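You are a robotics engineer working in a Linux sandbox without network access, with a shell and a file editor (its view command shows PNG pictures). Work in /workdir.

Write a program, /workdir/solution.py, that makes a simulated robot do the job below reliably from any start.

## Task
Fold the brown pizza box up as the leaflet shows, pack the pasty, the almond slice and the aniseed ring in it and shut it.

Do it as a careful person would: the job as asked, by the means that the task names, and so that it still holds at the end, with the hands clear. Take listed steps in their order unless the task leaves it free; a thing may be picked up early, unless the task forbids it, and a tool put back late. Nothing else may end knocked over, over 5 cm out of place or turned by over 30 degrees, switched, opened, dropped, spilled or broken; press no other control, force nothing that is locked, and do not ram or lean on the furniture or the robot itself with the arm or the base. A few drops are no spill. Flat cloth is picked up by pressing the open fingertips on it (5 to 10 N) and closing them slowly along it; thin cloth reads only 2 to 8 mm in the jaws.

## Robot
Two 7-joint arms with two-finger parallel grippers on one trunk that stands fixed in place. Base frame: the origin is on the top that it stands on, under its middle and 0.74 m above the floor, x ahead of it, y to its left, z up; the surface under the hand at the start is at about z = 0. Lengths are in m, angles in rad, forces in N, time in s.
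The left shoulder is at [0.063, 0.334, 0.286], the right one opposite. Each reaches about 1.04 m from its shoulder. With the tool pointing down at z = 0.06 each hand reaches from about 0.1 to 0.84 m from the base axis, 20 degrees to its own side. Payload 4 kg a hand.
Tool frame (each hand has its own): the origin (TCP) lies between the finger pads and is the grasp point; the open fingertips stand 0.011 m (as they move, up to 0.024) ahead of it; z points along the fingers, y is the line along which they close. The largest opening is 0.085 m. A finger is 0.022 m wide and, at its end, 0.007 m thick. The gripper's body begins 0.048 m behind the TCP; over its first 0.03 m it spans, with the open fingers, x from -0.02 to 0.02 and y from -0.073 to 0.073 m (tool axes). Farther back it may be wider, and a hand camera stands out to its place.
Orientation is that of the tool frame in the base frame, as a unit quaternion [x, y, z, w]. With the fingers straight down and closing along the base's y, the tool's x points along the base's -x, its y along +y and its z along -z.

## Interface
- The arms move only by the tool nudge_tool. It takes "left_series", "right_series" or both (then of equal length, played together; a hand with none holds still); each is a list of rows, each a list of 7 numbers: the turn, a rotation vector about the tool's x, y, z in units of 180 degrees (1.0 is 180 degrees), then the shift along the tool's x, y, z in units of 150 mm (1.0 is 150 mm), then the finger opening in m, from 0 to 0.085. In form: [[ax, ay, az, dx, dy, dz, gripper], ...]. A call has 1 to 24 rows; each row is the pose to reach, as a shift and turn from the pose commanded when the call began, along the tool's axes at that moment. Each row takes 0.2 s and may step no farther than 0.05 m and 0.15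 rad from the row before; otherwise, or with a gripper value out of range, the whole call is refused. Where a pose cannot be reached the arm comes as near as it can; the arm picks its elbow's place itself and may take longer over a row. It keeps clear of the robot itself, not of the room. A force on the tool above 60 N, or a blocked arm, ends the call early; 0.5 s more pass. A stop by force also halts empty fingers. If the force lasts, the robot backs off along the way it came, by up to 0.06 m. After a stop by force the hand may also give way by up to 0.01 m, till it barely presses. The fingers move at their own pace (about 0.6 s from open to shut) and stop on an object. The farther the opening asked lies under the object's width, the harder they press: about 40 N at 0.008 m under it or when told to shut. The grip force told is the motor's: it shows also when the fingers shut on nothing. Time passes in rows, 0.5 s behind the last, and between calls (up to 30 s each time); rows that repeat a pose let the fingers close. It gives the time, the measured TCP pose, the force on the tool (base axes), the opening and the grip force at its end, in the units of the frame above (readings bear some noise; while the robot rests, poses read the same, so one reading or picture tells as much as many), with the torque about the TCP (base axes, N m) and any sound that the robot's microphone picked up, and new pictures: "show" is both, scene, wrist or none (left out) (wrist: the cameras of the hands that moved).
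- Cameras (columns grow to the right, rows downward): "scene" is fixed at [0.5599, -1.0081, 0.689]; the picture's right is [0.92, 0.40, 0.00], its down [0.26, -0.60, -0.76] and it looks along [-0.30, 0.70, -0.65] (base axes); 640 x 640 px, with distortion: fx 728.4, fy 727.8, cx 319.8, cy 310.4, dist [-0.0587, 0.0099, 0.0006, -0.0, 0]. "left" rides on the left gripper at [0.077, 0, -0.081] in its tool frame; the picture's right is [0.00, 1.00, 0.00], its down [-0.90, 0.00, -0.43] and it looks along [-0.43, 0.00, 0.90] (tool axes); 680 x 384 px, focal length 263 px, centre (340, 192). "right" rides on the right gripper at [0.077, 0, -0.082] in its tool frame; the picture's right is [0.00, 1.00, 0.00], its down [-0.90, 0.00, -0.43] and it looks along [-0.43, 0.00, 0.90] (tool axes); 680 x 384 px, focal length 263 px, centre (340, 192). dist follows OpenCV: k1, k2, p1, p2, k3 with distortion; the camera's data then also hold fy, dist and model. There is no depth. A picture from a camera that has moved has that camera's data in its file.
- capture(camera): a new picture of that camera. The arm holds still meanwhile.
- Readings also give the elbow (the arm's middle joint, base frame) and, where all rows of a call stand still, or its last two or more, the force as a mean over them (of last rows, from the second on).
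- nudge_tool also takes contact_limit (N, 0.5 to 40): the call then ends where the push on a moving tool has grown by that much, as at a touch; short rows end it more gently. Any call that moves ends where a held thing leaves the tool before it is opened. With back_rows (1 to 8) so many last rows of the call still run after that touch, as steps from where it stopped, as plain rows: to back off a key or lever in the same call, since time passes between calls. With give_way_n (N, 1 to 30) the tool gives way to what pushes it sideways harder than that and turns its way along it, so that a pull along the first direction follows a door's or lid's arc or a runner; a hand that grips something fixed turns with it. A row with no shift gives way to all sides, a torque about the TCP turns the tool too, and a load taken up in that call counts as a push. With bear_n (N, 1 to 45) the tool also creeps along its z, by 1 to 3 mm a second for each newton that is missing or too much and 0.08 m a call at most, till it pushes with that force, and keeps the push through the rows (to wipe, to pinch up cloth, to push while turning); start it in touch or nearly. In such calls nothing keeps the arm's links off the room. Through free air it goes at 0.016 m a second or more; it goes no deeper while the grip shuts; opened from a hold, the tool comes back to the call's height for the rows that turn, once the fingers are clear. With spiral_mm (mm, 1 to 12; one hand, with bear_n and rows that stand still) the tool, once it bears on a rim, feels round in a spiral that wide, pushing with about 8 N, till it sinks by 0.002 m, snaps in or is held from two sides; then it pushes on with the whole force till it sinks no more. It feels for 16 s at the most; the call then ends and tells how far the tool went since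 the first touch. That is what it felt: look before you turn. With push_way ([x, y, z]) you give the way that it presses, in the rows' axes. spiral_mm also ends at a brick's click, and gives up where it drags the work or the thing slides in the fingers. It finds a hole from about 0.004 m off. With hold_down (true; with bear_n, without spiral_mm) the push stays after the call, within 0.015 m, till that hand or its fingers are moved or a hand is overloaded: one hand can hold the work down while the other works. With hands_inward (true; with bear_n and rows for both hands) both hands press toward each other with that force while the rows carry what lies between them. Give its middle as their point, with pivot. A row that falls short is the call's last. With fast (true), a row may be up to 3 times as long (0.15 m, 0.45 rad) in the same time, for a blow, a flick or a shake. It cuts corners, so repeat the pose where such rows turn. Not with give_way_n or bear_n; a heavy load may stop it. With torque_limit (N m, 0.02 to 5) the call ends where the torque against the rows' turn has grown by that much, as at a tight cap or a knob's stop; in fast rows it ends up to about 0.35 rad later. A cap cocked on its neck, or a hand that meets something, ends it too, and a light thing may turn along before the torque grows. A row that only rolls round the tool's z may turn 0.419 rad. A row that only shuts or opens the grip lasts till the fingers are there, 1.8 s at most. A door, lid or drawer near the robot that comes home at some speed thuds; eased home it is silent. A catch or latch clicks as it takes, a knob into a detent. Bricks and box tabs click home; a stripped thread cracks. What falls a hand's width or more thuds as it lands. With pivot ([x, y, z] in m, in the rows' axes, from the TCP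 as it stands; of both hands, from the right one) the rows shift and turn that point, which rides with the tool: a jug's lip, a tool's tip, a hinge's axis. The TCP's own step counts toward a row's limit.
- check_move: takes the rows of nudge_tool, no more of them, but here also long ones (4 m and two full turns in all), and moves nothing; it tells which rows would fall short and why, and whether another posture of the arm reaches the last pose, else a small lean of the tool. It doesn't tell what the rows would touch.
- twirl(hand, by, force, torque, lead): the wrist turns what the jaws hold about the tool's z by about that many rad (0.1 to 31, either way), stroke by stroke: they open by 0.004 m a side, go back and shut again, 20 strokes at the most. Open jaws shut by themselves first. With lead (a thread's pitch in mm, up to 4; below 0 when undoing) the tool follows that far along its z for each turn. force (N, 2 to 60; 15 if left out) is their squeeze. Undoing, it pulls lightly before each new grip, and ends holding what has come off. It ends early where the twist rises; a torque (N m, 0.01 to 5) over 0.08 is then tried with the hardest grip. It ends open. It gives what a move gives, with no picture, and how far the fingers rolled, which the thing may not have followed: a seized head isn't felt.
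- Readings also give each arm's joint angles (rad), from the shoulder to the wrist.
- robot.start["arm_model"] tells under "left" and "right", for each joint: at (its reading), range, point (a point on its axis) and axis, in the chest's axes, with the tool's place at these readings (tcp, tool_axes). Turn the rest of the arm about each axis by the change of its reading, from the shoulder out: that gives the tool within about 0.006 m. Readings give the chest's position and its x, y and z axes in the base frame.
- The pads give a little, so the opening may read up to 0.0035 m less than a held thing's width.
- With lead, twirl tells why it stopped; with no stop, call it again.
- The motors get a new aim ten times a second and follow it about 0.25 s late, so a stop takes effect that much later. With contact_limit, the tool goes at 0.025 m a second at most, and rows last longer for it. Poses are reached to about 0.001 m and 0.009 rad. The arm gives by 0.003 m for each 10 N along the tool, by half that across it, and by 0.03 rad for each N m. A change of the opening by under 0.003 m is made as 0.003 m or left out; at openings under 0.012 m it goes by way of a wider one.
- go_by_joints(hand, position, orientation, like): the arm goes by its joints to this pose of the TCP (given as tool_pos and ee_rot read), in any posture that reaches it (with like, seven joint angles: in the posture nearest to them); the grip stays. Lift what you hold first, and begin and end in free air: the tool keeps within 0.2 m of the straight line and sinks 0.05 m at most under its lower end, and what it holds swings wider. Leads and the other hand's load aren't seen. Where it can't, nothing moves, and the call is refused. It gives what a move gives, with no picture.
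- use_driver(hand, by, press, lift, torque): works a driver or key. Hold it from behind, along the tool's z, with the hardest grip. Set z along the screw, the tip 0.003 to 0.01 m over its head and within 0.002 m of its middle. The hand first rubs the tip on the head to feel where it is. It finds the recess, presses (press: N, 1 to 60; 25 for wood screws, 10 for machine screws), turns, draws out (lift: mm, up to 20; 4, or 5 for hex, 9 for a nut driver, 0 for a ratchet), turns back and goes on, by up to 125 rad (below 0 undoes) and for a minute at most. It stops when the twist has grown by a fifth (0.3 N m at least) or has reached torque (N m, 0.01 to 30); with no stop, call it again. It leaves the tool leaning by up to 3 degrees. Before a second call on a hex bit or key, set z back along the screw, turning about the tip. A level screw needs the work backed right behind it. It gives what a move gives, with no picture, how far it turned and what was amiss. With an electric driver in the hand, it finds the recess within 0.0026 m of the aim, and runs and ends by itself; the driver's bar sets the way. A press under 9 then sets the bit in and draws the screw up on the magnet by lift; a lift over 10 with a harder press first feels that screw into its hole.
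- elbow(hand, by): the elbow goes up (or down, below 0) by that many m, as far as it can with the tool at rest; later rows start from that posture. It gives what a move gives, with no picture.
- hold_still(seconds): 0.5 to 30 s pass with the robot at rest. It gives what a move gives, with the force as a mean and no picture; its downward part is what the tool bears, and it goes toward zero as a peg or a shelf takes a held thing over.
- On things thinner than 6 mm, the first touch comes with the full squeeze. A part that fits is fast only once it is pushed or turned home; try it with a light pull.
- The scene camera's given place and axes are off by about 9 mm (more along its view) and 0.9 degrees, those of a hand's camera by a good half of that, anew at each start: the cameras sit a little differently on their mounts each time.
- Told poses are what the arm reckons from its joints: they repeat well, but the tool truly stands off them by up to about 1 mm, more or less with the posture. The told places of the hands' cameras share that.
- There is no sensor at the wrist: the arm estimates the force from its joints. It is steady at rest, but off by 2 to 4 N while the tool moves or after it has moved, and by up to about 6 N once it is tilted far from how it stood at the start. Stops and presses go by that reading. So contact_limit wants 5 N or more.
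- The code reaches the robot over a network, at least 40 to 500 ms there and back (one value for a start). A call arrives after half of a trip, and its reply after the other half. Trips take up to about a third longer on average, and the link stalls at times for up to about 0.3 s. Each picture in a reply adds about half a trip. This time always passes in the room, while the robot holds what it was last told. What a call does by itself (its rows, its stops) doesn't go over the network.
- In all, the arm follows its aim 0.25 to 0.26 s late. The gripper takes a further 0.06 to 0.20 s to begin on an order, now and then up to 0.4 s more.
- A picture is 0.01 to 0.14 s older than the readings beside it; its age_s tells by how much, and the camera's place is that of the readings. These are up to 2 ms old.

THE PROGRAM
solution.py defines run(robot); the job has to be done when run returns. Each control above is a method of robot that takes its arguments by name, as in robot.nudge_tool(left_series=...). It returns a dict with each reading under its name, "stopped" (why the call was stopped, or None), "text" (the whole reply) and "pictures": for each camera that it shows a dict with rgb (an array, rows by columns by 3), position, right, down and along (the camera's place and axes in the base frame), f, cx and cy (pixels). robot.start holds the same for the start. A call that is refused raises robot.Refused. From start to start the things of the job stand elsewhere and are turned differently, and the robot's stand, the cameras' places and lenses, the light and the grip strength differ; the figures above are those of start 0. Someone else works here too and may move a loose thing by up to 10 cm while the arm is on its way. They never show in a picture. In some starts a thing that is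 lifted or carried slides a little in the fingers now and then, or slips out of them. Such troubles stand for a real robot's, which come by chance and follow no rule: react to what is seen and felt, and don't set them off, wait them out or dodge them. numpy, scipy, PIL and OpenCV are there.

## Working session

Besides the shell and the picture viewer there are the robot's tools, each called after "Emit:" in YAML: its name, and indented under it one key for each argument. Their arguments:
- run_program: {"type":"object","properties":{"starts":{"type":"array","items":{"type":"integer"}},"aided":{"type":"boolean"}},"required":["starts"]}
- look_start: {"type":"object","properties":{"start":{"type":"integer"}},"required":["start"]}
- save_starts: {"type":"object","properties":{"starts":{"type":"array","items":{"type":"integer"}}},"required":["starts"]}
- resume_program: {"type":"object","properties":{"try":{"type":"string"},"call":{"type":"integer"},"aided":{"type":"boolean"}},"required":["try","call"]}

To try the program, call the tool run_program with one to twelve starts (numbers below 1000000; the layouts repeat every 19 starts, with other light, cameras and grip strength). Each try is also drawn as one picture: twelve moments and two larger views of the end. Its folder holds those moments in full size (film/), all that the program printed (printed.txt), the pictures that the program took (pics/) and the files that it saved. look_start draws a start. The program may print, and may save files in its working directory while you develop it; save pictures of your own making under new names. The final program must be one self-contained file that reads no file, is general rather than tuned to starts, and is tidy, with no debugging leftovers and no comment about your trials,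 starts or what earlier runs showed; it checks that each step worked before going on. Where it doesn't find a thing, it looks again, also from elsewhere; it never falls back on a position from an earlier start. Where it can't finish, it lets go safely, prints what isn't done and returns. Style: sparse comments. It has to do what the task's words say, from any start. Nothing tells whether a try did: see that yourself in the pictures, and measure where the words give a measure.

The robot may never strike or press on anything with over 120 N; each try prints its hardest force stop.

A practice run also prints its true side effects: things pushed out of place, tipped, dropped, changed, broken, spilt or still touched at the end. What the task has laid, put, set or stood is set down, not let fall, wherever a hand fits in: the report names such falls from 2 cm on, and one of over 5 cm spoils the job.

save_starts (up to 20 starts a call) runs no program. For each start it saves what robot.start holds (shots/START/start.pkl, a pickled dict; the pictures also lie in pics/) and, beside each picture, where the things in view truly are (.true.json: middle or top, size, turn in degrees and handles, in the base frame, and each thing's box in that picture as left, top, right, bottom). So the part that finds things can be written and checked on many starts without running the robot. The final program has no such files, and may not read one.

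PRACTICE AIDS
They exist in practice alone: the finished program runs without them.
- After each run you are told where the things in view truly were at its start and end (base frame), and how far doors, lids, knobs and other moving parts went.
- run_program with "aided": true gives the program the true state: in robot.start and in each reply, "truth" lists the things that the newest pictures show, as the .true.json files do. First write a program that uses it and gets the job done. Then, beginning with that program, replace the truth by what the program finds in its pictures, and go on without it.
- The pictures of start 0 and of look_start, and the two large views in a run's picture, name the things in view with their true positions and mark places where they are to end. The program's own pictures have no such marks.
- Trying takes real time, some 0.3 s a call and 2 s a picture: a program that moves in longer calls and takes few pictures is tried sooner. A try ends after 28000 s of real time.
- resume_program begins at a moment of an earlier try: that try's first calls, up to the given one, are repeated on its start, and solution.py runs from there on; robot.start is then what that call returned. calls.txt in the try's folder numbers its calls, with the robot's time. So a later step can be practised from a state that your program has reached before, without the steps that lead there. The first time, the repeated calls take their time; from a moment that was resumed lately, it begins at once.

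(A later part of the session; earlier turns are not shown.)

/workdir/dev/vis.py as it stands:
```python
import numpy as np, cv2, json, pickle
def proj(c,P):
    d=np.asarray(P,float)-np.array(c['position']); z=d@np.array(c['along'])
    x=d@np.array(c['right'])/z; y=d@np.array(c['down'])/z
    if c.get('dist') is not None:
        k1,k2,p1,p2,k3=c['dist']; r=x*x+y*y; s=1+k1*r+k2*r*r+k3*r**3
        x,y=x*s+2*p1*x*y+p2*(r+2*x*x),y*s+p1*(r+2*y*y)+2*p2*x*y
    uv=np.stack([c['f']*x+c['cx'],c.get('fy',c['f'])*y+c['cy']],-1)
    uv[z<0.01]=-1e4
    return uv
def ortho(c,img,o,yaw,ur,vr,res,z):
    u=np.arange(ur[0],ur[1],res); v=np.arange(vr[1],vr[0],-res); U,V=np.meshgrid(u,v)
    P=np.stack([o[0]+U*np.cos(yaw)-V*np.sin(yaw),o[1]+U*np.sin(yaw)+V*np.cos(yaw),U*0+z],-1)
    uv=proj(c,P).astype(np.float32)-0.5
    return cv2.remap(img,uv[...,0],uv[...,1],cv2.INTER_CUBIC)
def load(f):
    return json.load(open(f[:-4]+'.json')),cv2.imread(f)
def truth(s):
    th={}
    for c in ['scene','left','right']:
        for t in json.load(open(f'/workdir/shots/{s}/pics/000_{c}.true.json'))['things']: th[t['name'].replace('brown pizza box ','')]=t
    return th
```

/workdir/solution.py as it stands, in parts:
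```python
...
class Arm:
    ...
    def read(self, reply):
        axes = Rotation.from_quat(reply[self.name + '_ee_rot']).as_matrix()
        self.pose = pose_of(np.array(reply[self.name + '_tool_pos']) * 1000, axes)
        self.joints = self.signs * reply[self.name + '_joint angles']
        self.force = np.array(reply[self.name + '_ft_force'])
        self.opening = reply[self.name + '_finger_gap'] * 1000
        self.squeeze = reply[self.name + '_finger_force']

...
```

```bash
cd /workdir; cat src/70_rig.py src/80_job.py
```

```text
# ---------------------------------------------------------------- the robot

TABLE_TOP = Solid(pose_of(-500 * Z, np.eye(3)), (3000, 3000, 500))


class Rig:
    """Moves the arms and takes the pictures."""

    def __init__(self, robot):
        self.robot = robot
        self.arms = [Arm(name, robot.start) for name in ('left', 'right')]
        self.mounts = {camera: np.zeros(6) for camera in ('left', 'right', 'scene')}
        self.clicks = 0

    def other(self, arm):
        return self.arms[arm is self.arms[0]]

    def views(self, *cameras):
        places = {arm.name: {'position': (arm.pose @ [*CAMERA, 1])[:3] / 1000} for arm in self.arms}
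        return [View(camera, self.robot.capture(camera=camera)['pictures'][camera] | places.get(camera, {}),
                     self.mounts) for camera in cameras or self.mounts]

    def note(self, reply):
        self.clicks += sum(line.count('click') for line in re.findall('heard:.*', reply['text']))
        for arm in self.arms:
            arm.read(reply)
            if reply['stopped'] or arm.name + ' hand out of reach' in reply['text']:
                arm.aim = arm.pose
        return reply

    def play(self, tracks, frame=np.eye(4), stride=30, carrying=False, **options):
        """Takes one or both arms through waypoints, which are given in a frame."""
        now = {arm: (arm.aim, arm.gap) for arm in self.arms}
        rows = []
        for ways in zip(*tracks.values()):
            legs = {}
            for arm, way in zip(tracks, ways):
                way = moved(way, frame)
                start, end = now[arm][0], arm.loaded(way.pose, way.force, way.at)
                twist = Rotation.from_matrix(start[:3, :3].T @ end[:3, :3]).as_rotvec()
                legs[arm] = start, (end - start)[:3, 3], twist, way.gap
            count = 1 + int(max(max(norm(shift) / stride, norm(twist) / 0.12) for _, shift, twist, _ in legs.values()))
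            for part in np.arange(1, count + 1) / count:
                for arm, (start, shift, twist, gap) in legs.items():
                    axes = start[:3, :3] @ Rotation.from_rotvec(part * twist).as_matrix()
                    now = now | {arm: (pose_of(start[:3, 3] + part * shift, axes), gap)}
                rows.append(now)
            rows += [now] * round(5 * ways[0].pause)
        while rows:
            batch, rows = rows[:24], rows[24:]
            reply = self.send(batch, [arm for arm in self.arms if arm in tracks or arm.aim is not now[arm][0]], options)
            if 'held thing left' in (reply['stopped'] or ''):
                if carrying:
                    raise Failed('a pastry slipped from the fingers')
                rows = batch[int(re.search(r'row (\d+)', reply['stopped'])[1]) - 1:] + rows
            elif reply['stopped'] or 'out of reach' in reply['text']:
                raise Failed(reply['stopped'] or re.search('.*out of reach.*', reply['text'])[0])

    def feel_through(self, arm, ways, frame):
        while ways:
            count = next((i + 1 for i, way in enumerate(ways) if way.check), len(ways))
            self.play({arm: ways[:count]}, frame)
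            way, ways = moved(ways[count - 1], frame), ways[count:]
            if way.check == 'grip':
                opening = np.inf
                while arm.opening < opening - 0.5:
                    opening = arm.opening
                    self.play({arm: [way]})
                if arm.opening > 5 * CARD:
                    raise Failed('the card has jammed')
            elif way.check == 'free':
                if norm(arm.force) > 14:
                    raise Failed('the card has jammed')
            elif way.check:
                along = way.force / norm(way.force)
                farther = ((arm.pose @ np.linalg.inv(way.pose) @ [*way.at, 1])[:3] - way.at) @ along
                frame = shifted(frame, np.clip(farther if way.check == 'touch' else -farther, -5, 5) * along)

    def send(self, rows, arms, options):
        series = {}
        for arm in arms:
            changes = np.linalg.inv(arm.aim) @ [row[arm][0] for row in rows]
            series[arm.name + '_series'] = np.c_[
                Rotation.from_matrix(changes[:, :3, :3]).as_rotvec() / np.pi, changes[:, :3, 3] / 150,
                [np.clip(row[arm][1], 0, 85) / 1000 for row in rows]].tolist()
        reply = self.robot.nudge_tool(**series, **options)
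        for arm in arms:
            arm.aim, arm.gap = rows[-1][arm]
        return self.note(reply)

    def nudge(self, arm, by=(0, 0, 0), gap=None, **options):
        way = Way(shifted(arm.aim, by), arm.gap if gap is None else gap)
        self.play({arm: [way]}, **options)

    def let_go(self):
        """Takes the load off both hands, frees the fingers and lifts them."""
        self.play({arm: [Way(arm.pose, arm.gap)] for arm in self.arms})
        for arm in sorted(self.arms, key=lambda arm: -arm.pose[2, 3]):
            if arm.opening > 1.5 and arm.squeeze > 1:
                self.nudge(arm, gap=min(85, arm.opening + 12))
            if arm.pose[2, 3] < 100:
                self.nudge(arm, (100 - arm.pose[2, 3]) * Z)

    def grip_gently(self, arm, width):
        """Shuts the fingers bit by bit, each time from a wider gap, till they just hold."""
        for gap in np.arange(width, width - 10, -0.7):
            self.play({arm: [Way(arm.aim, gap + 5), Way(arm.aim, gap, pause=0.6)]})
            if arm.squeeze > 2.9:
                return
        raise Failed('there is nothing between the fingers')

    def swing(self, arm, joints):
        pose = arm.links(joints)[2]
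        reply = self.robot.go_by_joints(
            hand=arm.name, position=(pose[:3, 3] / 1000).tolist(), like=(joints * arm.signs).tolist(),
            orientation=Rotation.from_matrix(pose[:3, :3]).as_quat().tolist())
        arm.aim = pose
        if self.note(reply)['stopped']:
            raise Failed(reply['stopped'])

    def travel(self, part, solids):
        """Takes an arm to the start of its part if a way is free, and tells whether it did."""
        arm, other, gap = part.arm, self.other(part.arm), part.ways[0].gap
        if gap < arm.gap:
            self.nudge(arm, gap=gap)
        if arm.opening > arm.gap + 2 and arm.squeeze > 2:
            self.nudge(arm, gap=85)
            self.nudge(arm, 50 * Z)
        route = plan_route(arm, part.joints[0], arm.gap, solids + [TABLE_TOP], other.balls(other.joints, other.gap))
        if route is None:
            return False
        try:
            for target in route:
                if abs(arm.links(target)[2] - arm.aim).max() > 0.02 or abs(target - arm.joints).max() > 0.25:
                    self.swing(arm, target)
        except self.robot.Refused:
            return False
        if gap != arm.gap:
            self.nudge(arm, gap=gap)
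        return True

    def bring(self, parts, solids):
        """Takes arms to the starts of their parts; one that has none waits out of the way."""
        busy = {part.arm: part for part in parts}
        goals = {arm: plan_rest(arm, parts, solids) for arm in self.arms if arm not in busy} | busy
        waiting = list(goals)
        for attempt in range(5):
            waiting = [arm for arm in waiting if not self.travel(goals[arm], solids)]
            if not waiting:
                return
            if attempt:
                stuck, other = waiting = [waiting[0], self.other(waiting[0])]
                passage = goals[stuck]._replace(joints=np.linspace(stuck.joints, goals[stuck].joints[0], 9))
                self.travel(plan_rest(other, [passage], solids), solids)
        raise Failed('the arms find no free way')


# ---------------------------------------------------------------- the job

class Job:
    def __init__(self, robot):
        self.rig = Rig(robot)
        self.arms = self.rig.arms
        self.troubles = (Failed, robot.Refused)
        self.place, self.room = None, None
        self.folds = dict.fromkeys(list(PANELS)[1:], 0)
        self.packed, self.tries = {}, Counter()

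    @property
    def frame(self):
        return on_table(self.place)

    @property
    def solids(self):
        return self.room.solids + [solid._replace(pose=self.frame @ solid.pose) for solid in box_solids(self.folds)]

    @property
    def corners(self):
        corners = box_corners(self.folds)
        return carried(self.frame, np.vstack([corners['floor'], corners['lid']]))

    def viewpoints(self, arm, target, height, solids):
        """Postures from which a hand's camera looks down on a point, the most upright first."""
        poses = []
        for tilt, aside, toward, side in itertools.product((15, 0), (0, 70, 140, 220), range(0, 360, 45),
                                                           range(0, 360, 30)):
            axes = down(side, -tilt, side)
            camera = np.array([*target[:2] + aside * ray(toward), height])
            poses.append((aside - tilt, pose_of(camera - axes @ CAMERA, axes)))
        joints, spare = arm.posture(np.array([pose for _, pose in sorted(poses, key=lambda pair: pair[0])]))
        spare = np.minimum(2 * spare, clearance(*arm.balls(joints, 85), solids))
        if spare.max() < 30:
            raise Failed('there is no place to look from')
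        return joints[spare >= 30]

    def look_from(self, arm, target, height, solids, roll=None):
        postures = self.viewpoints(arm, target, height, solids)
        roll = arm.joints[6] if roll is None else roll
        posture = postures[(abs(postures[:, 6] - roll) + np.linspace(0, 2, len(postures))).argmin()]
        self.rig.bring([standing(arm, posture, 85)], solids)
        return self.rig.views(arm.name)

    def survey(self):
        """Finds everything on the table, and from the flat blank how the cameras truly sit."""
        rig = self.rig
        middle = np.mean([arm.pose[:3, 3] for arm in self.arms], 0) * [0.6, 1, 0]
        for arm in self.arms:
            rig.nudge(arm, max(0, 310 - arm.pose[2, 3]) * Z)
        unknown = ROBOT_BODY + [TABLE_TOP._replace(pose=shifted(TABLE_TOP.pose, 265 * Z))]
        for height, roll in ((440, 1.3), (480, 0.8), (410, 1.8)):
            rig.mounts.update({camera: np.zeros(6) for camera in rig.mounts})
            views = rig.views('left', 'right')
            rig.bring([], unknown)
            views += rig.views()
            self.place = search_box(views, middle, (500, 650, 180), self.folds)
            for arm, sign in itertools.product(self.arms, (-1, 1)):
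                views += self.look_from(arm, self.frame @ (0, 70, 0, 1), height, unknown, sign * roll)
            wrong, doubt, self.place = fit_blank(views, self.place)
            self.room = search_room(views, self.place)
            if self.room and doubt < 1 and wrong < 0.012:
                for arm in self.arms[::-1]:
                    views += self.look_from(arm, self.frame @ (0, 30, 0, 1), 240, self.solids, 0)
                self.place, _, _ = fit_box(views, self.place, self.folds, {}, list(rig.mounts), (8, 4, 3))
                if misfit(views[-2:], self.place, self.folds) < 0.02:
                    return
        raise Failed('the flat box, the board or the leaflet is not in sight')

    def measure(self, views, changed=(), guesses=()):
        """Updates the box's place and folds; the changed groups of folds may stand anyhow."""
        guesses = guesses or [self.folds]
        springy = [names for names in SPRINGY if names not in changed]
        searches = [(0, changed), (160, [*changed, *(names for names in springy if guesses[0][names[-1]])])]
        near, far = sorted(self.arms, key=lambda arm: norm(arm.pose[:2, 3] - self.place[:2]))
        for arm, last_resort in ((None, []), (near, []), (far, [(400, [*changed, *springy])])):
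            if arm:
                with contextlib.suppress(Failed):
                    views = views + self.look_from(arm, self.frame @ (0, 70, 0, 1), 400, self.solids)
            for (reach, groups), guess in itertools.product(searches + last_resort, guesses):
                place = search_box(views, self.place, (reach, reach, reach / 3.5), guess) if reach else self.place
                if found := match_box(views, place, guess, groups, self.room):
                    self.place, self.folds = found
                    return
        raise Failed('the box is not in sight')

    def confirm(self, arm):
        views, pressed = self.rig.views(arm.name, 'scene'), self.folds | dict.fromkeys(HINGED_LID, 1)
        if all(misfit(views, self.place, folds, self.room) > 0.03 for folds in (self.folds, pressed)):
            raise Failed('the box has moved')

    def slide(self, merit, suits):
        """Moves the box by its walls to a place that suits, if there is one."""
        way = plan_slide(merit, suits, self.place, self.folds, self.arms, self.room)
        while way is not None and len(way) > 1:
            part, count = plan_hold([self.place, *way[1:]], self.folds, self.arms, self.room)
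            if not part:
                raise Failed('no hand can move the box')
            arm, (above, *along) = part.arm, part.ways[:count + 1]
            self.rig.bring([part], self.solids)
            self.confirm(arm)
            self.rig.play({arm: along[:1]})
            self.rig.nudge(arm, gap=0)
            self.rig.play({arm: [grip._replace(pose=shifted(grip.pose, Z), gap=0) for grip in along]}, stride=12)
            self.place, way = way[count - 1], way[count - 1:]
            self.rig.nudge(arm, gap=above.gap)
            self.rig.nudge(arm, 60 * Z)
            self.measure(self.rig.views())

    def choose(self, groups):
        """The next step and the arms' parts in it; the box is moved where there is no room."""
        def first_step(place):
            for make, step in steps.items():
                if parts := plan_step(step, self.arms, on_table(place), self.room, least):
                    return make, parts
            return None

        def fresh(make):
            """The step, with less merit for the ways of doing it that have failed."""
            step = make(self.folds)
            return step._replace(**{kind: [
                move._replace(merit=max(4, move.merit - 6 * self.tries[make, kind, number]))
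                for number, move in enumerate(getattr(step, kind))] for kind in ('moves', 'helps')})

        steps = {make: fresh(make) for make in groups[0]}
        can_slide = max(self.folds[name + ' side'] for name in SIDES.values()) > 75
        for least, slide in itertools.product((13, 8, 3), (can_slide, False)):
            if found := first_step(self.place):
                return found
            if slide:
                self.slide(partial(room_ahead, groups, self.folds, self.arms, self.room, least + 2), first_step)
        raise Failed('there is no room to ' + steps[groups[0][0]].name)

    def attempt(self, make, parts):
        """Carries a step out and sees that it worked."""
        rig, planned = self.rig, self.corners
        self.tries.update((make, kind, part.number) for kind, part in zip(('moves', 'helps'), parts))
        rig.bring(parts, self.solids)
        self.measure(rig.views())
        if norm(self.corners - planned).max() > 25:
            raise Failed('the box has moved')
        step = make(self.folds)
        tracks = {part.arm: moves[part.number].ways for part, moves in zip(parts, (step.moves, step.helps))}
        if held := holds_still(parts[-1].ways):
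            (worker, work), (holder, holding) = tracks.items()
            rig.play({holder: holding[:2]}, self.frame)
            self.confirm(worker)
        guesses, self.folds = [*step.stages[::-1], self.folds], step.stages[-1]
        try:
            if held:
                rig.play({holder: holding[2:]}, self.frame)
                rig.feel_through(worker, work, self.frame)
                rig.play({holder: holding[::-1]}, self.frame)
            else:
                rig.play(tracks, self.frame)
        except self.troubles:
            rig.let_go()
            guesses.append(guesses.pop(0))
        self.measure(rig.views(), step.wanted, guesses)
        if not self.meets(step):
            raise Failed('could not ' + step.name)
        self.tries.clear()

    def meets(self, step):
        return self.rig.clicks >= step.clicks and all(low <= sum(self.folds[name] for name in names) <= high
                                                      for names, (low, high) in step.wanted.items())

    def persist(self, action, tries):
        """Repeats an action that fails, each time with the hands freed and a new look at the box."""
        for _ in range(tries - 1):
            try:
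                return action()
            except self.troubles:
                self.rig.let_go()
                self.measure(self.rig.views())
        return action()

    def fold(self, groups=FOLDING):
        def next_step():
            make, parts = self.choose(groups + SHUTTING)
            self.attempt(make, parts)
            return make

        while groups:
            done = self.persist(next_step, 5)
            groups = [group for group in ([make for make in groups[0] if make is not done], *groups[1:]) if group]

    def shut(self):
        def lower_and_press():
            if not self.meets(lower_lid(self.folds)):
                self.attempt(*self.choose(SHUTTING))
            self.attempt(*self.choose(SHUTTING[1:]))

        self.persist(lower_and_press, 5)

    def level(self, place):
        """The height of what a pastry lies on at a place."""
        if (abs(seen_from(self.room.board, place)[:2]) < (62, 134)).all():
            return 12
        return CARD if (abs(seen_from(self.place, place)[:2]) < 90).all() else 0

    def find_foods(self, targets):
        """Looks from above some points, then from beside them, for the pastries that are not packed."""
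        loose = {}
        for aside, target in itertools.product(((0, 0), (70, 70), (-70, -70)), targets):
            arm = min(self.arms, key=lambda arm: norm(arm.shoulder[:2] - target[:2]))
            [view] = self.look_from(arm, target[:2] + aside, 290, self.solids)
            board, score = search_board([view], self.room.board, 130, self.place, self.folds)
            if score > 1.3:
                self.room.board = board
            for food in [food for food in FOODS if food not in loose | self.packed]:
                place = search_food(view, food, target[:2] + aside, 150, self.level(target), self.room)
                if place is None:
                    continue
                spot = seen_from(self.place, place)
                if abs(carried(on_table(spot), food.outline(0))[:, :2] - (0, 4)).max() < 78:
                    self.packed[food] = spot
                else:
                    loose[food] = place
            if len(loose | self.packed) == len(FOODS):
                return loose
        raise Failed('a pastry is not in sight')

    def carry(self, food, loose):
        """Lays a pastry into the box."""
        def planned(box):
            high = [solid._replace(pose=on_table(box) @ solid.pose)
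                    for solid in box_solids(self.folds) if solid.pose[2, 3] > 45]
            return plan_carry(food, loose, level, self.packed, box, self.arms, self.room.solids[1:] + high)

        def nearness(boxes):
            return -norm((on_table(boxes) @ (0, -150, 0, 1))[:, :2] - place[:2]) / 10

        rig, place, level = self.rig, loose[food], self.level(loose[food])
        if not planned(self.place):
            self.slide(nearness, planned)
        if not (part := planned(self.place)):
            raise Failed(f'there is no room to carry the {food.name}')
        arm, (above, close, *lower), (*over, lay, away) = part.arm, part.ways[:6], part.ways[6:]
        rig.bring([part], self.solids)
        rig.play({arm: [close]})
        seen = search_food(*rig.views(arm.name), food, place, 40, level, self.room)
        if seen is None or norm(offset := (seen - place) * [1, 1, 0]) > 9:
            raise Failed(f'the {food.name} has moved')
        rig.nudge(arm, offset)
        rig.play({arm: lower}, pose_of(offset, np.eye(3)), stride=1.2, contact_limit=6)
        rig.grip_gently(arm, lay.gap)
        for ways in (over[:1], over[1:], [lay]):
            rig.play({arm: [way._replace(gap=arm.gap) for way in ways]}, stride=18, carrying=True)
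        rig.nudge(arm, gap=arm.gap + 12)
        rig.play({arm: [away._replace(gap=arm.gap)]})

    def pack(self):
        """Packs the pastries in their order, save where one lies in another's way."""
        def pack_one():
            hands = [arm.pose[:3, 3] for arm in self.arms if arm.pose[2, 3] < 120 and arm.gap > 20]
            loose = self.find_foods([*hands, self.room.board, self.place])
            if loose:
                self.carry(max((food for food in FOODS if food in loose),
                               key=lambda food: bool(grips_on(food, loose))), loose)
            return loose

        for _ in range(9):
            if not self.persist(pack_one, 6):
                return
        raise Failed('the pastries do not stay in the box')

    def leave(self):
        with contextlib.suppress(*self.troubles):
            self.rig.let_go()
            if self.room:
                self.rig.bring([], self.solids)


def run(robot):
    job = Job(robot)
    tasks = [('find the things', job.survey), ('fold the box', job.fold),
             ('pack the pastries', job.pack), ('shut the box', job.shut)]
    try:
        while tasks:
            tasks[0][1]()
            tasks.pop(0)
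    except job.troubles as trouble:
        print(f'Stopped: {trouble}. Not done: {", ".join(name for name, _ in tasks)}.')
    job.leave()
```

```bash
cd /workdir; cat src/60_see.py; cat dev/dry.py dev/build.sh dev/trace.py dev/tr.sh
```

```text
# ---------------------------------------------------------------- seeing

TABLE_COLOUR = np.float32([75, 100, 125])


class View:
    """A picture, sorted by colour, and where it was taken from."""

    def __init__(self, camera, picture, mounts):
        self.camera, self.mounts = camera, mounts
        self.told = pose_of(np.array(picture['position']) * 1000,
                            np.column_stack([picture[axis] for axis in ('right', 'down', 'along')]))
        self.focal = np.array([picture['f'], picture.get('fy', picture['f'])])
        self.centre = np.array([picture['cx'], picture['cy']]) - 0.5
        self.distortion = picture.get('dist')
        colours = np.float32(picture['rgb']) + 6
        bluish = (colours[..., 2] > 1.25 * colours[..., 0]) & (colours[..., 1] > 40)
        if bluish.mean() > 0.005:
            colours *= TABLE_COLOUR / np.median(colours[bluish], axis=0)
        red, green, blue = np.moveaxis(colours, -1, 0)
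        self.warmth, self.light = (red - blue) / (red + blue), (red + green + blue) / 3
        warmth, light = (cv2.GaussianBlur(image, (0, 0), 0.8) for image in (self.warmth, self.light))
        light[self.cover(solid_corners(solid, 0) for solid in ROBOT_BODY)] = 0
        self.blue, self.brown = (light > 30) & (warmth < -0.12), (light > 30) & (warmth > 0.11)
        self.card = self.brown & (warmth < 0.27)
        self.white = (light > 110) & (abs(warmth) < 0.09)
        self.crust = np.interp(warmth, [0.24, 0.31], [0, 1]) * np.interp(warmth * light, [18, 40], [0, 1])
        self.icing = np.interp(abs(warmth - 0.02), [0.07, 0.14], [1, 0]) * np.interp(light, [80, 140], [0, 1])

    @property
    def pose(self):
        mount = self.mounts[self.camera]
        return self.told @ pose_of(mount[:3], Rotation.from_rotvec(np.radians(mount[3:])).as_matrix())

    def pixels(self, points):
        pose = self.pose
        local = (points - pose[:3, 3]) @ pose[:3, :3]
        slope = np.clip(local[..., :2] / np.maximum(local[..., 2:], 1), -60, 60)
        if self.distortion is not None:
            k1, k2, p1, p2, k3 = self.distortion
            square = np.minimum((slope ** 2).sum(-1, keepdims=True), 1)
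            slope = (slope * (1 + square * (k1 + square * (k2 + square * k3)) + 2 * slope @ [[p2], [p1]])
                     + square * [p2, p1])
        return slope * self.focal + self.centre

    def cover(self, bodies):
        """The pixels covered by convex bodies, each given by its corners."""
        mask, pose = np.zeros(self.warmth.shape, np.uint8), self.pose
        for corners in bodies:
            depth = (corners - pose[:3, 3]) @ pose[:3, 2:3] - 10
            ahead, behind = np.nonzero((depth > 0) & (depth.T < 0))
            cuts = (corners[behind] * depth[ahead] - corners[ahead] * depth[behind]) / (depth[ahead] - depth[behind])
            if len(corners := np.vstack([corners[depth[:, 0] > 0], cuts])):
                cv2.fillConvexPoly(mask, cv2.convexHull(np.int32(16 * self.pixels(corners))), 1, shift=4)
        return mask > 0

    def over_table(self, room, margin):
        """The pixels that look at the table, past the leaflet and the robot."""
        rows, columns = np.indices(self.warmth.shape)
        rays = np.dstack([(np.dstack([columns, rows]) - self.centre) / self.focal, 1 + 0 * rows]) @ self.pose[:3, :3].T
        ground = self.pose[:3, 3] + rays * self.pose[2, 3] / np.maximum(-rays[..., 2:], 0.01)
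        return (room.inside(ground) > margin) & ~self.cover(
            solid_corners(solid, 8) for solid in [leaflet_solid(room.leaflet), *ROBOT_BODY])

    def card_on_table(self, room):
        return self.card & self.over_table(room, 15) & ~self.cover([solid_corners(board_solid(room.board), 8)])


def sample(image, pixels, order=0):
    return ndimage.map_coordinates(image, [pixels[..., 1], pixels[..., 0]], np.float32, order)


def grid_around(place, reach, steps):
    axes = [centre + step * np.arange(-(far // step), far // step + 1)
            for centre, far, step in zip(place, reach, steps)]
    return np.stack(np.meshgrid(*axes, indexing='ij'), -1)


def search(near, reach, probes):
    """The place where the points that go with a thing collect the most from their images."""
    def collect(grid):
        return np.array([sum(sample(image, view.pixels(carried(on_table(places), points))).mean(-1)
                             for view, image, points in probes) for places in grid])

    def narrow(place, steps):
        grid = grid_around(place, 1.7 * steps, steps / 3)
        scores = collect(grid[None])[0]
        best = grid[scores >= scores.max() - 1e-6]
        place = best[norm(best - np.median(best, 0)).argmin()]
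        return narrow(place, steps / 3) if steps[0] > 2 else (place, scores.max())

    steps = np.divide(reach, 18)
    grid = grid_around(near, reach, steps)
    scores = ndimage.gaussian_filter(collect(grid), 0.5)
    peaks = scores == ndimage.maximum_filter(scores, 5)
    return max((narrow(place, steps) for place in grid[peaks][np.argsort(-scores[peaks])[:6]]),
               key=lambda found: found[1])


def box_cover(view, place, folds):
    return view.cover(carried(on_table(place), corners) for corners in box_corners(folds).values())


def search_box(views, near, reach, folds):
    corners = box_corners(folds)
    card = np.vstack([0.8 * c[:len(c) // 2] + 0.2 * c.mean(0) for c in corners.values()])
    hull = cv2.convexHull(np.float32(np.vstack(list(corners.values()))[:, :2]))[:, 0]
    beside = np.array([[*(p + 28 * p / norm(p)), 0] for a, b in zip(hull, np.roll(hull, 1, 0))
                       for p in np.linspace(a, b, int(norm(b - a) / 50) + 1, endpoint=False)])
    return search(near, reach, [probe for view in views for probe in (
        (view, 1.0 * view.card - view.blue, card), (view, 1.0 * view.blue - view.card, beside))])[0]


def search_board(views, near, reach, place, folds):
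    probes = []
    for view in views:
        box = box_cover(view, place, folds)
        wood, ground = 1.0 * (view.brown & ~box), 1.0 * (view.blue | box & view.brown)
        probes += [(view, wood - ground - view.white, rectangle(52, 124, 12, 30)),
                   (view, ground - wood, rectangle(65, 138, 6, 30))]
    return search(near, (reach, reach, 90), probes)


def search_food(view, food, near, reach, level, room):
    """Where a pastry lies at a level near a point, or None."""
    image = (getattr(view, food.colour) - 0.5) * view.over_table(room, -25)
    probes = [(view, sign * image, food.outline(-sign * margin) + level * Z) for sign in (1, -1) for margin in (2, 7)]
    place, score = search((*near[:2], 0), (reach, reach, 180), probes)
    return place if score > 1.2 else None


def search_room(views, place):
    """The table's outline, the board and the leaflet, seen round the flat blank."""
    cells = grid_around(place * [1, 1, 0], (1200, 1200, 0), (6, 6, 1))[:, :, 0]
    votes = sum(sample(1.0 * view.blue - view.brown, view.pixels(cells)) for view in views if view.camera != 'scene')
    blue = ndimage.binary_opening(votes > 0, iterations=3)
    patches = ndimage.label(blue | (norm(cells[..., :2] - place[:2]) < 250))[0]
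    top = cells[blue & (patches == patches[len(cells) // 2, len(cells) // 2])]
    if len(top) < 3000:
        return None
    table = cv2.approxPolyDP(cv2.convexHull(np.float32(top[:, :2])), 6, True)[:, 0]
    face = leaflet_solid((0, 0, 0)).pose @ pose_of(-100 * Y, turn(X, 90))
    probes = []
    for view in views:
        ground = 1.0 * (view.blue | box_cover(view, place, {}) & view.brown)
        probes += [(view, image, carried(face, np.vstack([rectangle(210 + m, 148 + m, 0, 70) for m in margins])))
                   for image, margins in ((view.white - 2 * ground, (-8, -30)), (ground - view.white / 2, (8, 30)))]
    leaflet, leaflet_score = search(place, (600, 600, 180), probes)
    board, board_score = search_board(views, place, 600, place, {})
    return Room(np.float64(table), board, leaflet) if min(board_score, leaflet_score) > 0.8 else None


def outline_marks(view, place, folds, reach):
    """Points of the box's silhouette, each with the card's edge seen near it and its normal."""
    poses = {name: on_table(place) @ pose for name, pose in panel_poses(folds).items()}
    bodies = {name: carried(pose, prism(PANELS[name].outline, CARD)) for name, pose in poses.items()}
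    covered = view.cover(bodies.values())
    offsets = np.arange(-reach - 2.5, reach + 3, 0.5)
    marks = []
    for name, pose in poses.items():
        eye = (view.pose[:3, 3] - pose[:3, 3]) @ pose[:3, :3]
        outline = PANELS[name].outline
        for a, b in zip(outline, np.roll(outline, -1, 0)):
            count, along = int(norm(b - a) / 4) - 1, np.r_[b - a, 0] / norm(b - a)
            if count < 1:
                continue
            facing = (eye[:2] - a) @ [along[1], -along[0]] > 0
            points = np.c_[np.linspace(a, b, count + 2)[1:-1], np.full(count, CARD * (facing != (eye[2] > 0)))]
            pixels = view.pixels(carried(pose, points))
            normals = (view.pixels(carried(pose, points + along)) - pixels)[:, ::-1] * [1, -1]
            outward = np.sign(((pixels - view.pixels(bodies[name].mean(0))) * normals).sum(1))
            normals *= (outward / (norm(normals) + 1e-9))[:, None]
            line = pixels[:, None] + offsets[:, None] * normals[:, None]
            warmth = sample(view.warmth, line, 1)
            fall = (warmth[:, 4:-6] - warmth[:, 6:-4]) * (
                sample(view.brown, line[:, :-10]) * sample(view.blue, line[:, 10:]))
            for i in np.flatnonzero((fall.max(1) > 0.06) & (sample(covered, pixels + 3.5 * normals) == 0)):
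                k = fall[i].argmax()
                ramp = warmth[i, k:k + 11]
                share = np.clip((ramp - ramp[-1]) / max(ramp[0] - ramp[-1], 0.1), 0, 1)
                marks.append((name, points[i], line[i, k] + (share.sum() - 0.5) / 2 * normals[i], normals[i]))
    return marks


def fit_box(views, place, folds, doubts, cameras=(), reaches=(12, 6, 3)):
    """Fits the place, the doubtful folds and the named cameras' mounts to the box's outline.

    Gives the place, the folds and the doubt that is left about the place.
    """
    mounts, order = views[0].mounts, list(PANELS)
    guess = np.r_[place, [folds.get(name, 0) for name in doubts], np.zeros(6 * len(cameras))]
    spread = np.r_[20, 20, 10, list(doubts.values()), [5, 5, 5, 0.6, 0.6, 0.6] * len(cameras)]

    def unpack(values):
        mounts.update(zip(cameras, values[3 + len(doubts):].reshape(-1, 6)))
        return values[:3], {**folds, **dict(zip(doubts, values[3:]))}

    def misses(values):
        place, folds = unpack(values)
        poses = on_table(place) @ np.array(list(panel_poses(folds).values()))
        miss = np.concatenate([[]] + [
            ((view.pixels(carried(poses[panels], points[:, None])[:, 0]) - edges) * normals).sum(1)
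            for view, panels, points, edges, normals in found])
        return np.r_[np.sign(miss) * np.sqrt(np.log1p((4 * miss / reach) ** 2)), (values - guess) / spread,
                     np.minimum(0, np.cumsum([folds.get(name, 0) for name in HINGED_LID]))]

    values = np.concatenate([guess[:3 + len(doubts)], *(mounts[camera] for camera in cameras)])
    for reach in reaches:
        found = []
        for view in views:
            if marks := outline_marks(view, *unpack(values), reach):
                names, *rest = zip(*marks)
                found.append((view, [order.index(name) for name in names], *map(np.array, rest)))
        result = optimize.least_squares(misses, values, x_scale=spread, max_nfev=25, ftol=1e-4)
        values = result.x
    left = np.sqrt(np.diag(np.linalg.inv(result.jac.T @ result.jac)))
    return *unpack(values), max(left[0], left[1], 3 * left[2])


def fit_blank(views, near):
    """Fits the flat blank, which looks much the same end for end, and the cameras' mounts."""
    def fitted(guess):
        mounts = views[0].mounts
        mounts.update({camera: np.zeros(6) for camera in mounts})
        place, _, doubt = fit_box(views, guess, {}, {}, list(mounts), (20, 16, 8, 4))
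        return misfit(views, place, {}), doubt, place

    place = search_box(views, near, (300, 300, 180), {})
    turned = search_box(views, place + (*157 * ray(place[2] + 90), 180), (50, 50, 20), {})
    return fitted(min(place, turned, key=lambda guess: fitted(guess)[0]))


def scan_folds(views, place, folds, groups, room):
    """Tries groups of folds over their whole range, for what covers the card and no table."""
    evidence = [1.0 * view.card_on_table(room) - view.blue for view in views]
    for names in [*groups] * min(len(groups), 2):
        ranges = [range(0, 91, 15) if name == 'back wall' else range(-42 if 'ear' in name else 0, 120, 6)
                  for name in names]
        angles = np.array([[folds[name] for name in names], *itertools.product(*ranges)])
        scores = np.array([sum(image[box_cover(view, place, folds | dict(zip(names, some)))].sum()
                               for view, image in zip(views, evidence)) for some in angles])
        bias = (2 + 0.0003 * np.ptp(scores)) * norm(angles - angles[0])
        folds = folds | dict(zip(names, angles[(scores - bias).argmax()]))
    return folds


def misfit(views, place, folds, room=None):
    """The table seen within the box's outline and the card seen beside it, as a share of the box."""
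    wrong = right = 0
    for view in views:
        covered = box_cover(view, place, folds)
        right += view.brown[covered].sum()
        wrong += view.blue[ndimage.binary_erosion(covered, iterations=4)].sum()
        if room:
            wrong += view.card_on_table(room)[~ndimage.binary_dilation(covered, iterations=4)].sum()
    return wrong / right if right else np.inf


def match_box(views, place, guess, groups, room):
    """The place and folds, from a guess of them, that account for the pictures, or None."""
    def fitted(place, folds):
        doubts = {name: 4 for name, angle in folds.items() if angle not in (0, 90)}
        doubts |= {name: 20 for names in groups for name in names}
        hidden = [name for name, angle in folds.items() if 'ear' in name and angle > 45]
        return fit_box(views, place, folds, {name: doubts[name] for name in doubts if name not in hidden})

    place, folds, doubt = fitted(place, guess)
    if groups:
        place, folds, doubt = fitted(place, scan_folds(views, place, guess, groups, room))
    return (place, folds) if doubt < 0.6 and misfit(views, place, folds, room) < 0.015 else None


exec(open('/workdir/dev/an5.py').read().split("if __name__")[0])
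class Rb:
    class Refused(Exception): pass
def dry(s,run=None):
    r=Rb(); r.start=pickle.load(open(f'/workdir/shots/{s}/start.pkl','rb')); job=Job(r); _,job.place,job.room=setup(s); rig=job.rig; out=[f'{s} {job.place}']
    R=sorted(glob.glob(f'/workdir/rooms/{s}.pkl'))
    if R: job.room=Room(pickle.load(open(R[0],'rb')),job.room.board,job.room.leaflet)
    def setj(a,j): a.joints=j; a.pose=a.aim=a.links(j)[2]
    for a in job.arms: setj(a,a.rests[0])
    def play(tracks,frame=np.eye(4),**k):
        for a,ways in tracks.items(): setj(a,a.follow(a.joints,[frame@w.pose for w in ways])[-1]); a.gap=a.opening=ways[-1].gap
    rig.play=play; rig.swing=setj; rig.views=lambda *a:[]; rig.feel_through=lambda a,w,f:play({a:w},f); job.measure=lambda *a:None; rig.grip_gently=lambda *a:None
    at,sl=job.attempt,job.slide
    def attempt(make,parts):
        st=make(job.folds); rig.clicks=max(rig.clicks,st.clicks); job.meets=lambda s:True; at(make,parts); out.append(''.join(w[0] for w in st.name.split()[-3:])+parts[0].arm.name[0].upper()+(str(LEAST[0]) if LEAST[0]<13 else '')); return True
    job.confirm=lambda a:None
    def slide(*p):
        job.measure=lambda *a:out.append(f'->{job.place}'); sl(*p); job.measure=lambda *a:None
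    job.attempt,job.slide=attempt,slide; t0=time.time(); d=T(s)
    try:
        job.fold(FOLDING)
        for food in FOODS:
            p=pl(d[food.name]); globals()['search_food']=lambda *a:p; job.carry(food,{f:pl(d[f.name]) for f in FOODS if f not in job.packed}); job.packed[food]=np.r_[food.slot,0]; out.append(food.name[:3])
        job.fold(SHUTTING)
    except Failed as e: out.append('FAIL '+str(e))
    print(*out,f'{time.time()-t0:.0f}s',flush=True); return job
LEAST=[0]; _ps=plan_step
def plan_step(*a): LEAST[0]=a[-1]; return _ps(*a)
if __name__=='__main__':
    for s in map(int,sys.argv[1:]): dry(s)
cd /workdir; cat src/*.py "$@" dev/trace.py > solution.py


# ======== development tracing (not part of the final program)
import pickle as _pk, traceback as _tb
np.set_printoptions(precision=1, suppress=True, linewidth=220)
_SH={'inner wall':'iw','rim':'wt','front wall':'fw','right front ear':'rfe','left front ear':'lfe','right back ear':'rbe','left back ear':'lbe','right side':'rs','left side':'ls','back wall':'bw','lid':'lid','flap':'flap','right wing':'rw','left wing':'lw','right tab':'rt','left tab':'lt'}
_TN={'wall top':'rim','lid flap':'flap','right lid wing':'right wing','left lid wing':'left wing'}
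class _Spy:
    def __init__(s, robot):
        s.r=robot; s.start=robot.start; s.Refused=robot.Refused; s.log=[]; s.n=0; s.t=0; s.truth={}; s.lines=[]; s.snaps=[]; s.pics=0
    def __getattr__(s, name):
        def call(**kw):
            s.n+=1
            try: r=getattr(s.r,name)(**kw)
            except s.Refused as e: s.say('REFUSED',name,e); raise
            s.t=r.get('t',s.t); s.pics+=name=='capture'
            tr={_TN.get(n:=t['name'].replace('brown pizza box ',''),n):t|{'n':s.n} for t in r.get('truth',[])}; s.truth.update(tr)
            s.log.append({k:v for k,v in r.items() if k not in('pictures','truth')}|{'call':name,'kw':kw,'n':s.n,'truth':tr})
            ex=[l for l in r['text'].split('\n') if any(k in l for k in ('stopped','reach','heard'))]
            if ex: s.say('  !',*[l[:150] for l in ex])
            return r
        return call
    def say(s,*a):
        s.lines.append(f'#{s.n} {s.t:.0f}s '+' '.join(map(str,a))); open('trace.txt','w').write('\n'.join(s.lines)+'\n')
    def true_place(s):
        P={'right side':(86.5,0),'left side':(-86.5,0),'front wall':(0,-91.5),'back wall':(0,91.5)}; fresh={n:t for n,t in s.truth.items() if t['n']>s.n-4}
        A=[complex(*v) for n,v in P.items() if n in fresh]; Q=[complex(*fresh[n]['pivot'][:2])*1e3 for n in P if n in fresh]
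        if len(A)<2: return None,fresh
        A=np.array(A);Q=np.array(Q); a=np.angle(np.sum((Q-Q.mean())*np.conj(A-A.mean()))); o=Q.mean()-A.mean()*np.exp(1j*a)
        return np.array([o.real,o.imag,np.degrees(a)]),fresh
def _state(job,names=()):
    s=job.rig.robot; p,fresh=s.true_place()
    return f"{job.place} err{wrap(job.place-p) if p is not None else ''} "+' '.join(f"{_SH[n]}={a:.0f}"+(f"({fresh[n]['now']:.0f})" if n in fresh and abs(fresh[n]['now']-a)>1.5 else '') for n,a in job.folds.items() if n in names or n in fresh and abs(fresh[n]['now']-a)>7)
def _wrap(name,before=None,after=None):
    f=getattr(Job,name)
    def g(job,*a,**k):
        if before: before(job,*a,**k)
        try: r=f(job,*a,**k)
        except Exception as e: job.rig.robot.say('  EXC in',name,repr(e)[:200]); raise
        if after: after(job,r,*a,**k)
        return r
    setattr(Job,name,g)
def _snap(job,tag,**more):
    s=job.rig.robot
    s.snaps.append(dict(tag=tag,n=s.n,pics=s.pics,place=job.place.tolist(),folds={k:float(v) for k,v in job.folds.items()},mounts={k:v.tolist() for k,v in job.rig.mounts.items()},room=[job.room.table.tolist(),job.room.board.tolist(),job.room.leaflet.tolist()],clicks=job.rig.clicks,true=s.true_place(),**more))
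    _pk.dump((s.log,s.snaps),open('log.pkl','wb'))
def _way(p): w=p.ways[len(p.ways)//2]; z=w.pose[:3,2]; return f"{p.arm.name[0]}:at{p.ways[0].at[:2].round()} tilt{np.degrees(np.arccos(-z[2])):.0f}@{np.degrees(np.arctan2(-z[1],-z[0])):.0f} cam{np.degrees(np.arctan2(w.pose[1,0],w.pose[0,0])):.0f}"
_wrap('survey',after=lambda j,r:(j.rig.robot.say('SURVEY',_state(j),'board',j.room.board,'leaflet',j.room.leaflet,*j.rig.mounts.values()),_snap(j,'survey')))
_wrap('choose',before=lambda j,g:_snap(j,'choose',left=[[m(j.folds).name for m in x] for x in g]))
_wrap('attempt',before=lambda j,m,parts:j.rig.robot.say('STEP',m(j.folds).name,*map(_way,parts)),after=None)
_wrap('meets',after=lambda j,r,st:j.rig.robot.say('   ',r,_state(j,sum(st.wanted,()))))
_wrap('confirm');_wrap('carry')
_wrap('slide',before=lambda j,*a:j.rig.robot.say('SLIDE'),after=lambda j,r,*a:j.rig.robot.say('   ',_state(j)))
_wrap('measure',before=lambda j,v,names=(),g=():_snap(j,'measure',views=len(v),names=list(names),guesses=list(g)),after=lambda j,r,v,names=(),g=():(_snap(j,'measured'),not names and j.folds['lid']+j.folds['back wall']>40 and j.rig.robot.say('    pre',_state(j,('back wall','lid','right wing','left wing')))))
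_wrap('look_from',before=lambda j,arm,t,h,*a:j.room and any(j.folds.values()) and j.rig.robot.say('  look',arm.name,h))
_sf=search_food
def search_food(v,food,*a):
    r=_sf(v,food,*a); t=_SPY[0].truth.get(food.name)
    if r is not None: _SPY[0].lines[-1]+=f" {food.name[:3]}{r.round()}"+(f"e{r[:2]-np.array(t['centre'][:2])*1e3}" if t else '')
    return r
_wrap('pack',before=lambda j:(_snap(j,'pack'),j.rig.robot.say('PACK')))
_SPY=[]
_gg=Rig.grip_gently
def _g(r,arm,w): _gg(r,arm,w); r.robot.say(f'   grip {arm.gap:.1f} {arm.squeeze}')
Rig.grip_gently=_g
_vw=Rig.views
def _v(r,*c):
    V=_vw(r,*c)
    for v,l in zip(V,r.robot.log[-len(V):]): l['told']=v.told
    return V
Rig.views=_v
_ft=Rig.play
def _p(r,tracks,frame=np.eye(4),**k):
    _ft(r,tracks,frame,**k)
    for arm,w in tracks.items():
        if w[-1].check=='grip': r.robot.lines[-1]+=f' g{arm.opening:.1f}'
        elif w[-1].check=='free': r.robot.lines[-1]+=f' f{norm(arm.force):.0f}'
        elif w[-1].check:
            way=moved(w[-1],frame); al=way.force/norm(way.force); r.robot.lines[-1]+=f" [{((arm.pose@np.linalg.inv(way.pose)@[*way.at,1])[:3]-way.at)@al:.1f} {-arm.force@al:.0f}N]"
Rig.play=_p
_nt=Rig.note
def _n(r,reply):
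    _nt(r,reply); r.robot.log[-1]['aims']={a.name:(a.aim,a.gap) for a in r.arms}; return reply
Rig.note=_n
_run=run
def run(robot):
    spy=_Spy(robot); _SPY.append(spy)
    try: _run(spy)
    except Exception: spy.say(_tb.format_exc()[-700:])
    _pk.dump((spy.log,spy.snaps),open('log.pkl','wb'))
# unusual lines of a trace with the line before
for d in "$@"; do echo "== $d"; grep -B1 "EXC\|False\|REFUSED\|stopped\|reach\|Trace\|Error" /workdir/runs/$d/trace.txt | grep -v "^--\|EXC in attempt Failed('could not\|EXC in confirm" | cut -c1-${W:-190} | head -${N:-14}; done
```

```bash
cd /workdir; export OMP_NUM_THREADS=1; (timeout 560 python dev/dry.py 0 3 > /tmp/d0.txt 2>&1 &) ; timeout 560 python dev/dry.py 17 9 > /tmp/d1.txt 2>&1; cat /tmp/d0.txt /tmp/d1.txt; cat dev/an5.py; cat /tmp/b.py
```

```text
0 [ 263. -376.   23.] trsR ->[ 263. -346.   95.] tlsR rbeL lbeR rfeL lfeR tfwR tfwR tthR ->[ 233. -256.  185.] ottR tbwR tlbR tlwR itfR ->[ 233. -256.  215.] trwR ->[ 308. -406.  167.] tbwR3 pas alm ani ->[ 308. -301.  101.] itbL tlsR 138s
3 [ 291. -461.   33.] trsR8 ->[ 321. -416.   87.] tlsR rbeL lbeR rfeL lfeR tfwR tfwR tthR ->[ 351. -551.    3.] ottL tbwL tlbL trwR tlwL itfL tbwL8 pas alm ani ->[ 351. -386.  -75.] itbR tlsR 101s
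17 [  60. -160.   -5.] trsL ->[210. 305. -47.] ->[315. 410. -47.] tlsL rbeL lbeL rfeR ->[240. 260. -29.] lfeR tfwR tfwR tthR ottL tbwL tlbL trwL tlwL itfL tbwL8 pas alm ->[ 210. -280.    1.] ani ->[ 180. -100.   -5.] itbR tlsL 139s
9 [ 176. -214.   34.] trsL3 ->[ 191. -139.   34.] tlsL rbeL lbeL rfeR ->[ 236. -139.   46.] lfeR tfwR tfwR tthR ->[ 236. -439.   -8.] ottL tbwL tlbL trwR tlwL itfL tbwL8 pas alm ani ->[ 296. -289.  -62.] itbR tlsL 124s
exec(open('/workdir/dev/v0.py').read())
import vis
np.set_printoptions(precision=0)
def table(s):
    st=pickle.load(open(f'/workdir/shots/{s}/start.pkl','rb')); g=np.arange(-1000,1000,5.); P=np.stack([*np.meshgrid(g,g,indexing='ij'),np.zeros((400,400))],-1); m=np.zeros((400,400),bool)
    for c in st['pictures'].values():
        uv=vis.proj(c,P/1e3).astype(np.float32); im=cv2.remap(c['rgb'],uv[...,0],uv[...,1],cv2.INTER_LINEAR).astype(float)+8
        m|=np.log(im[...,2]/im[...,0])>0.3
    m=ndimage.binary_opening(m,iterations=2); return cv2.boxPoints(cv2.minAreaRect(P[m][:,:2].astype(np.float32)))
def setup(s):
    st=pickle.load(open(f'/workdir/shots/{s}/start.pkl','rb')); d=T(s)
    return [Arm(h,st) for h in ('left','right')],pl(d['brown pizza box']),Room(table(s),pl(d.get('baking board') or d['almond slice']),pl(d['brown pizza box leaflet']))
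if __name__=='__main__':
  for s in map(int,sys.argv[1:]):
    arms,p,room=setup(s); folds={}; groups=[list(g) for g in FOLDING+SHUTTING]; out=f'{s} {p}'; t0=time.time()
    while groups:
        got=None
        for least in (14,8,3):
            for again in (0,1):
                got=next(((mk,pl_) for mk in groups[0] if (pl_:=plan_step(mk(folds),arms,on_table(p),room,least))),None)
                if got or again or not folds: break
                t=time.time(); way=plan_slide(groups,p,folds,arms,room,least)
                if way is None: break
                p=way[-1]; out+=f' ->{p}({time.time()-t:.0f}s)'
            if got: break
        if not got: out+=' FAIL '+groups[0][0](folds).name; break
        st=got[0](folds); folds=st.stages[-1]; out+=' '+''.join(w[0] for w in st.name.split()[-3:])+got[1][0].arm.name[0].upper()+(str(least) if least<14 else '')
        for part in got[1]: part.arm.joints=part.joints
        groups[0].remove(got[0]); groups=[g for g in groups if g]
    print(out,f'{time.time()-t0:.0f}s',flush=True)
__name__='x'
exec(open('/workdir/dev/dry.py').read())
_pr=plan_route; n=[0]
def plan_route(arm,goal,gap,solids,other):
    r=_pr(arm,goal,gap,solids,other)
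    if r is None and n[0]<40:
        n[0]+=1; b=arm.balls(goal,gap); print(arm.name,arm.joints,goal,round(float(clearance(*b,solids))),round(float(apart(b,other))),round(float(clearance(*arm.balls(arm.joints,gap),solids))),flush=True)
    return r
dry(int(sys.argv[1]))
```

```bash
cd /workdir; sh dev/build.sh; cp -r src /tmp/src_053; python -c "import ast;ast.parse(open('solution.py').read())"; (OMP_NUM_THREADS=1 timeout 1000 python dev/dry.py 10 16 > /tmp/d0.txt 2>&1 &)
```

```text
(no output)
```

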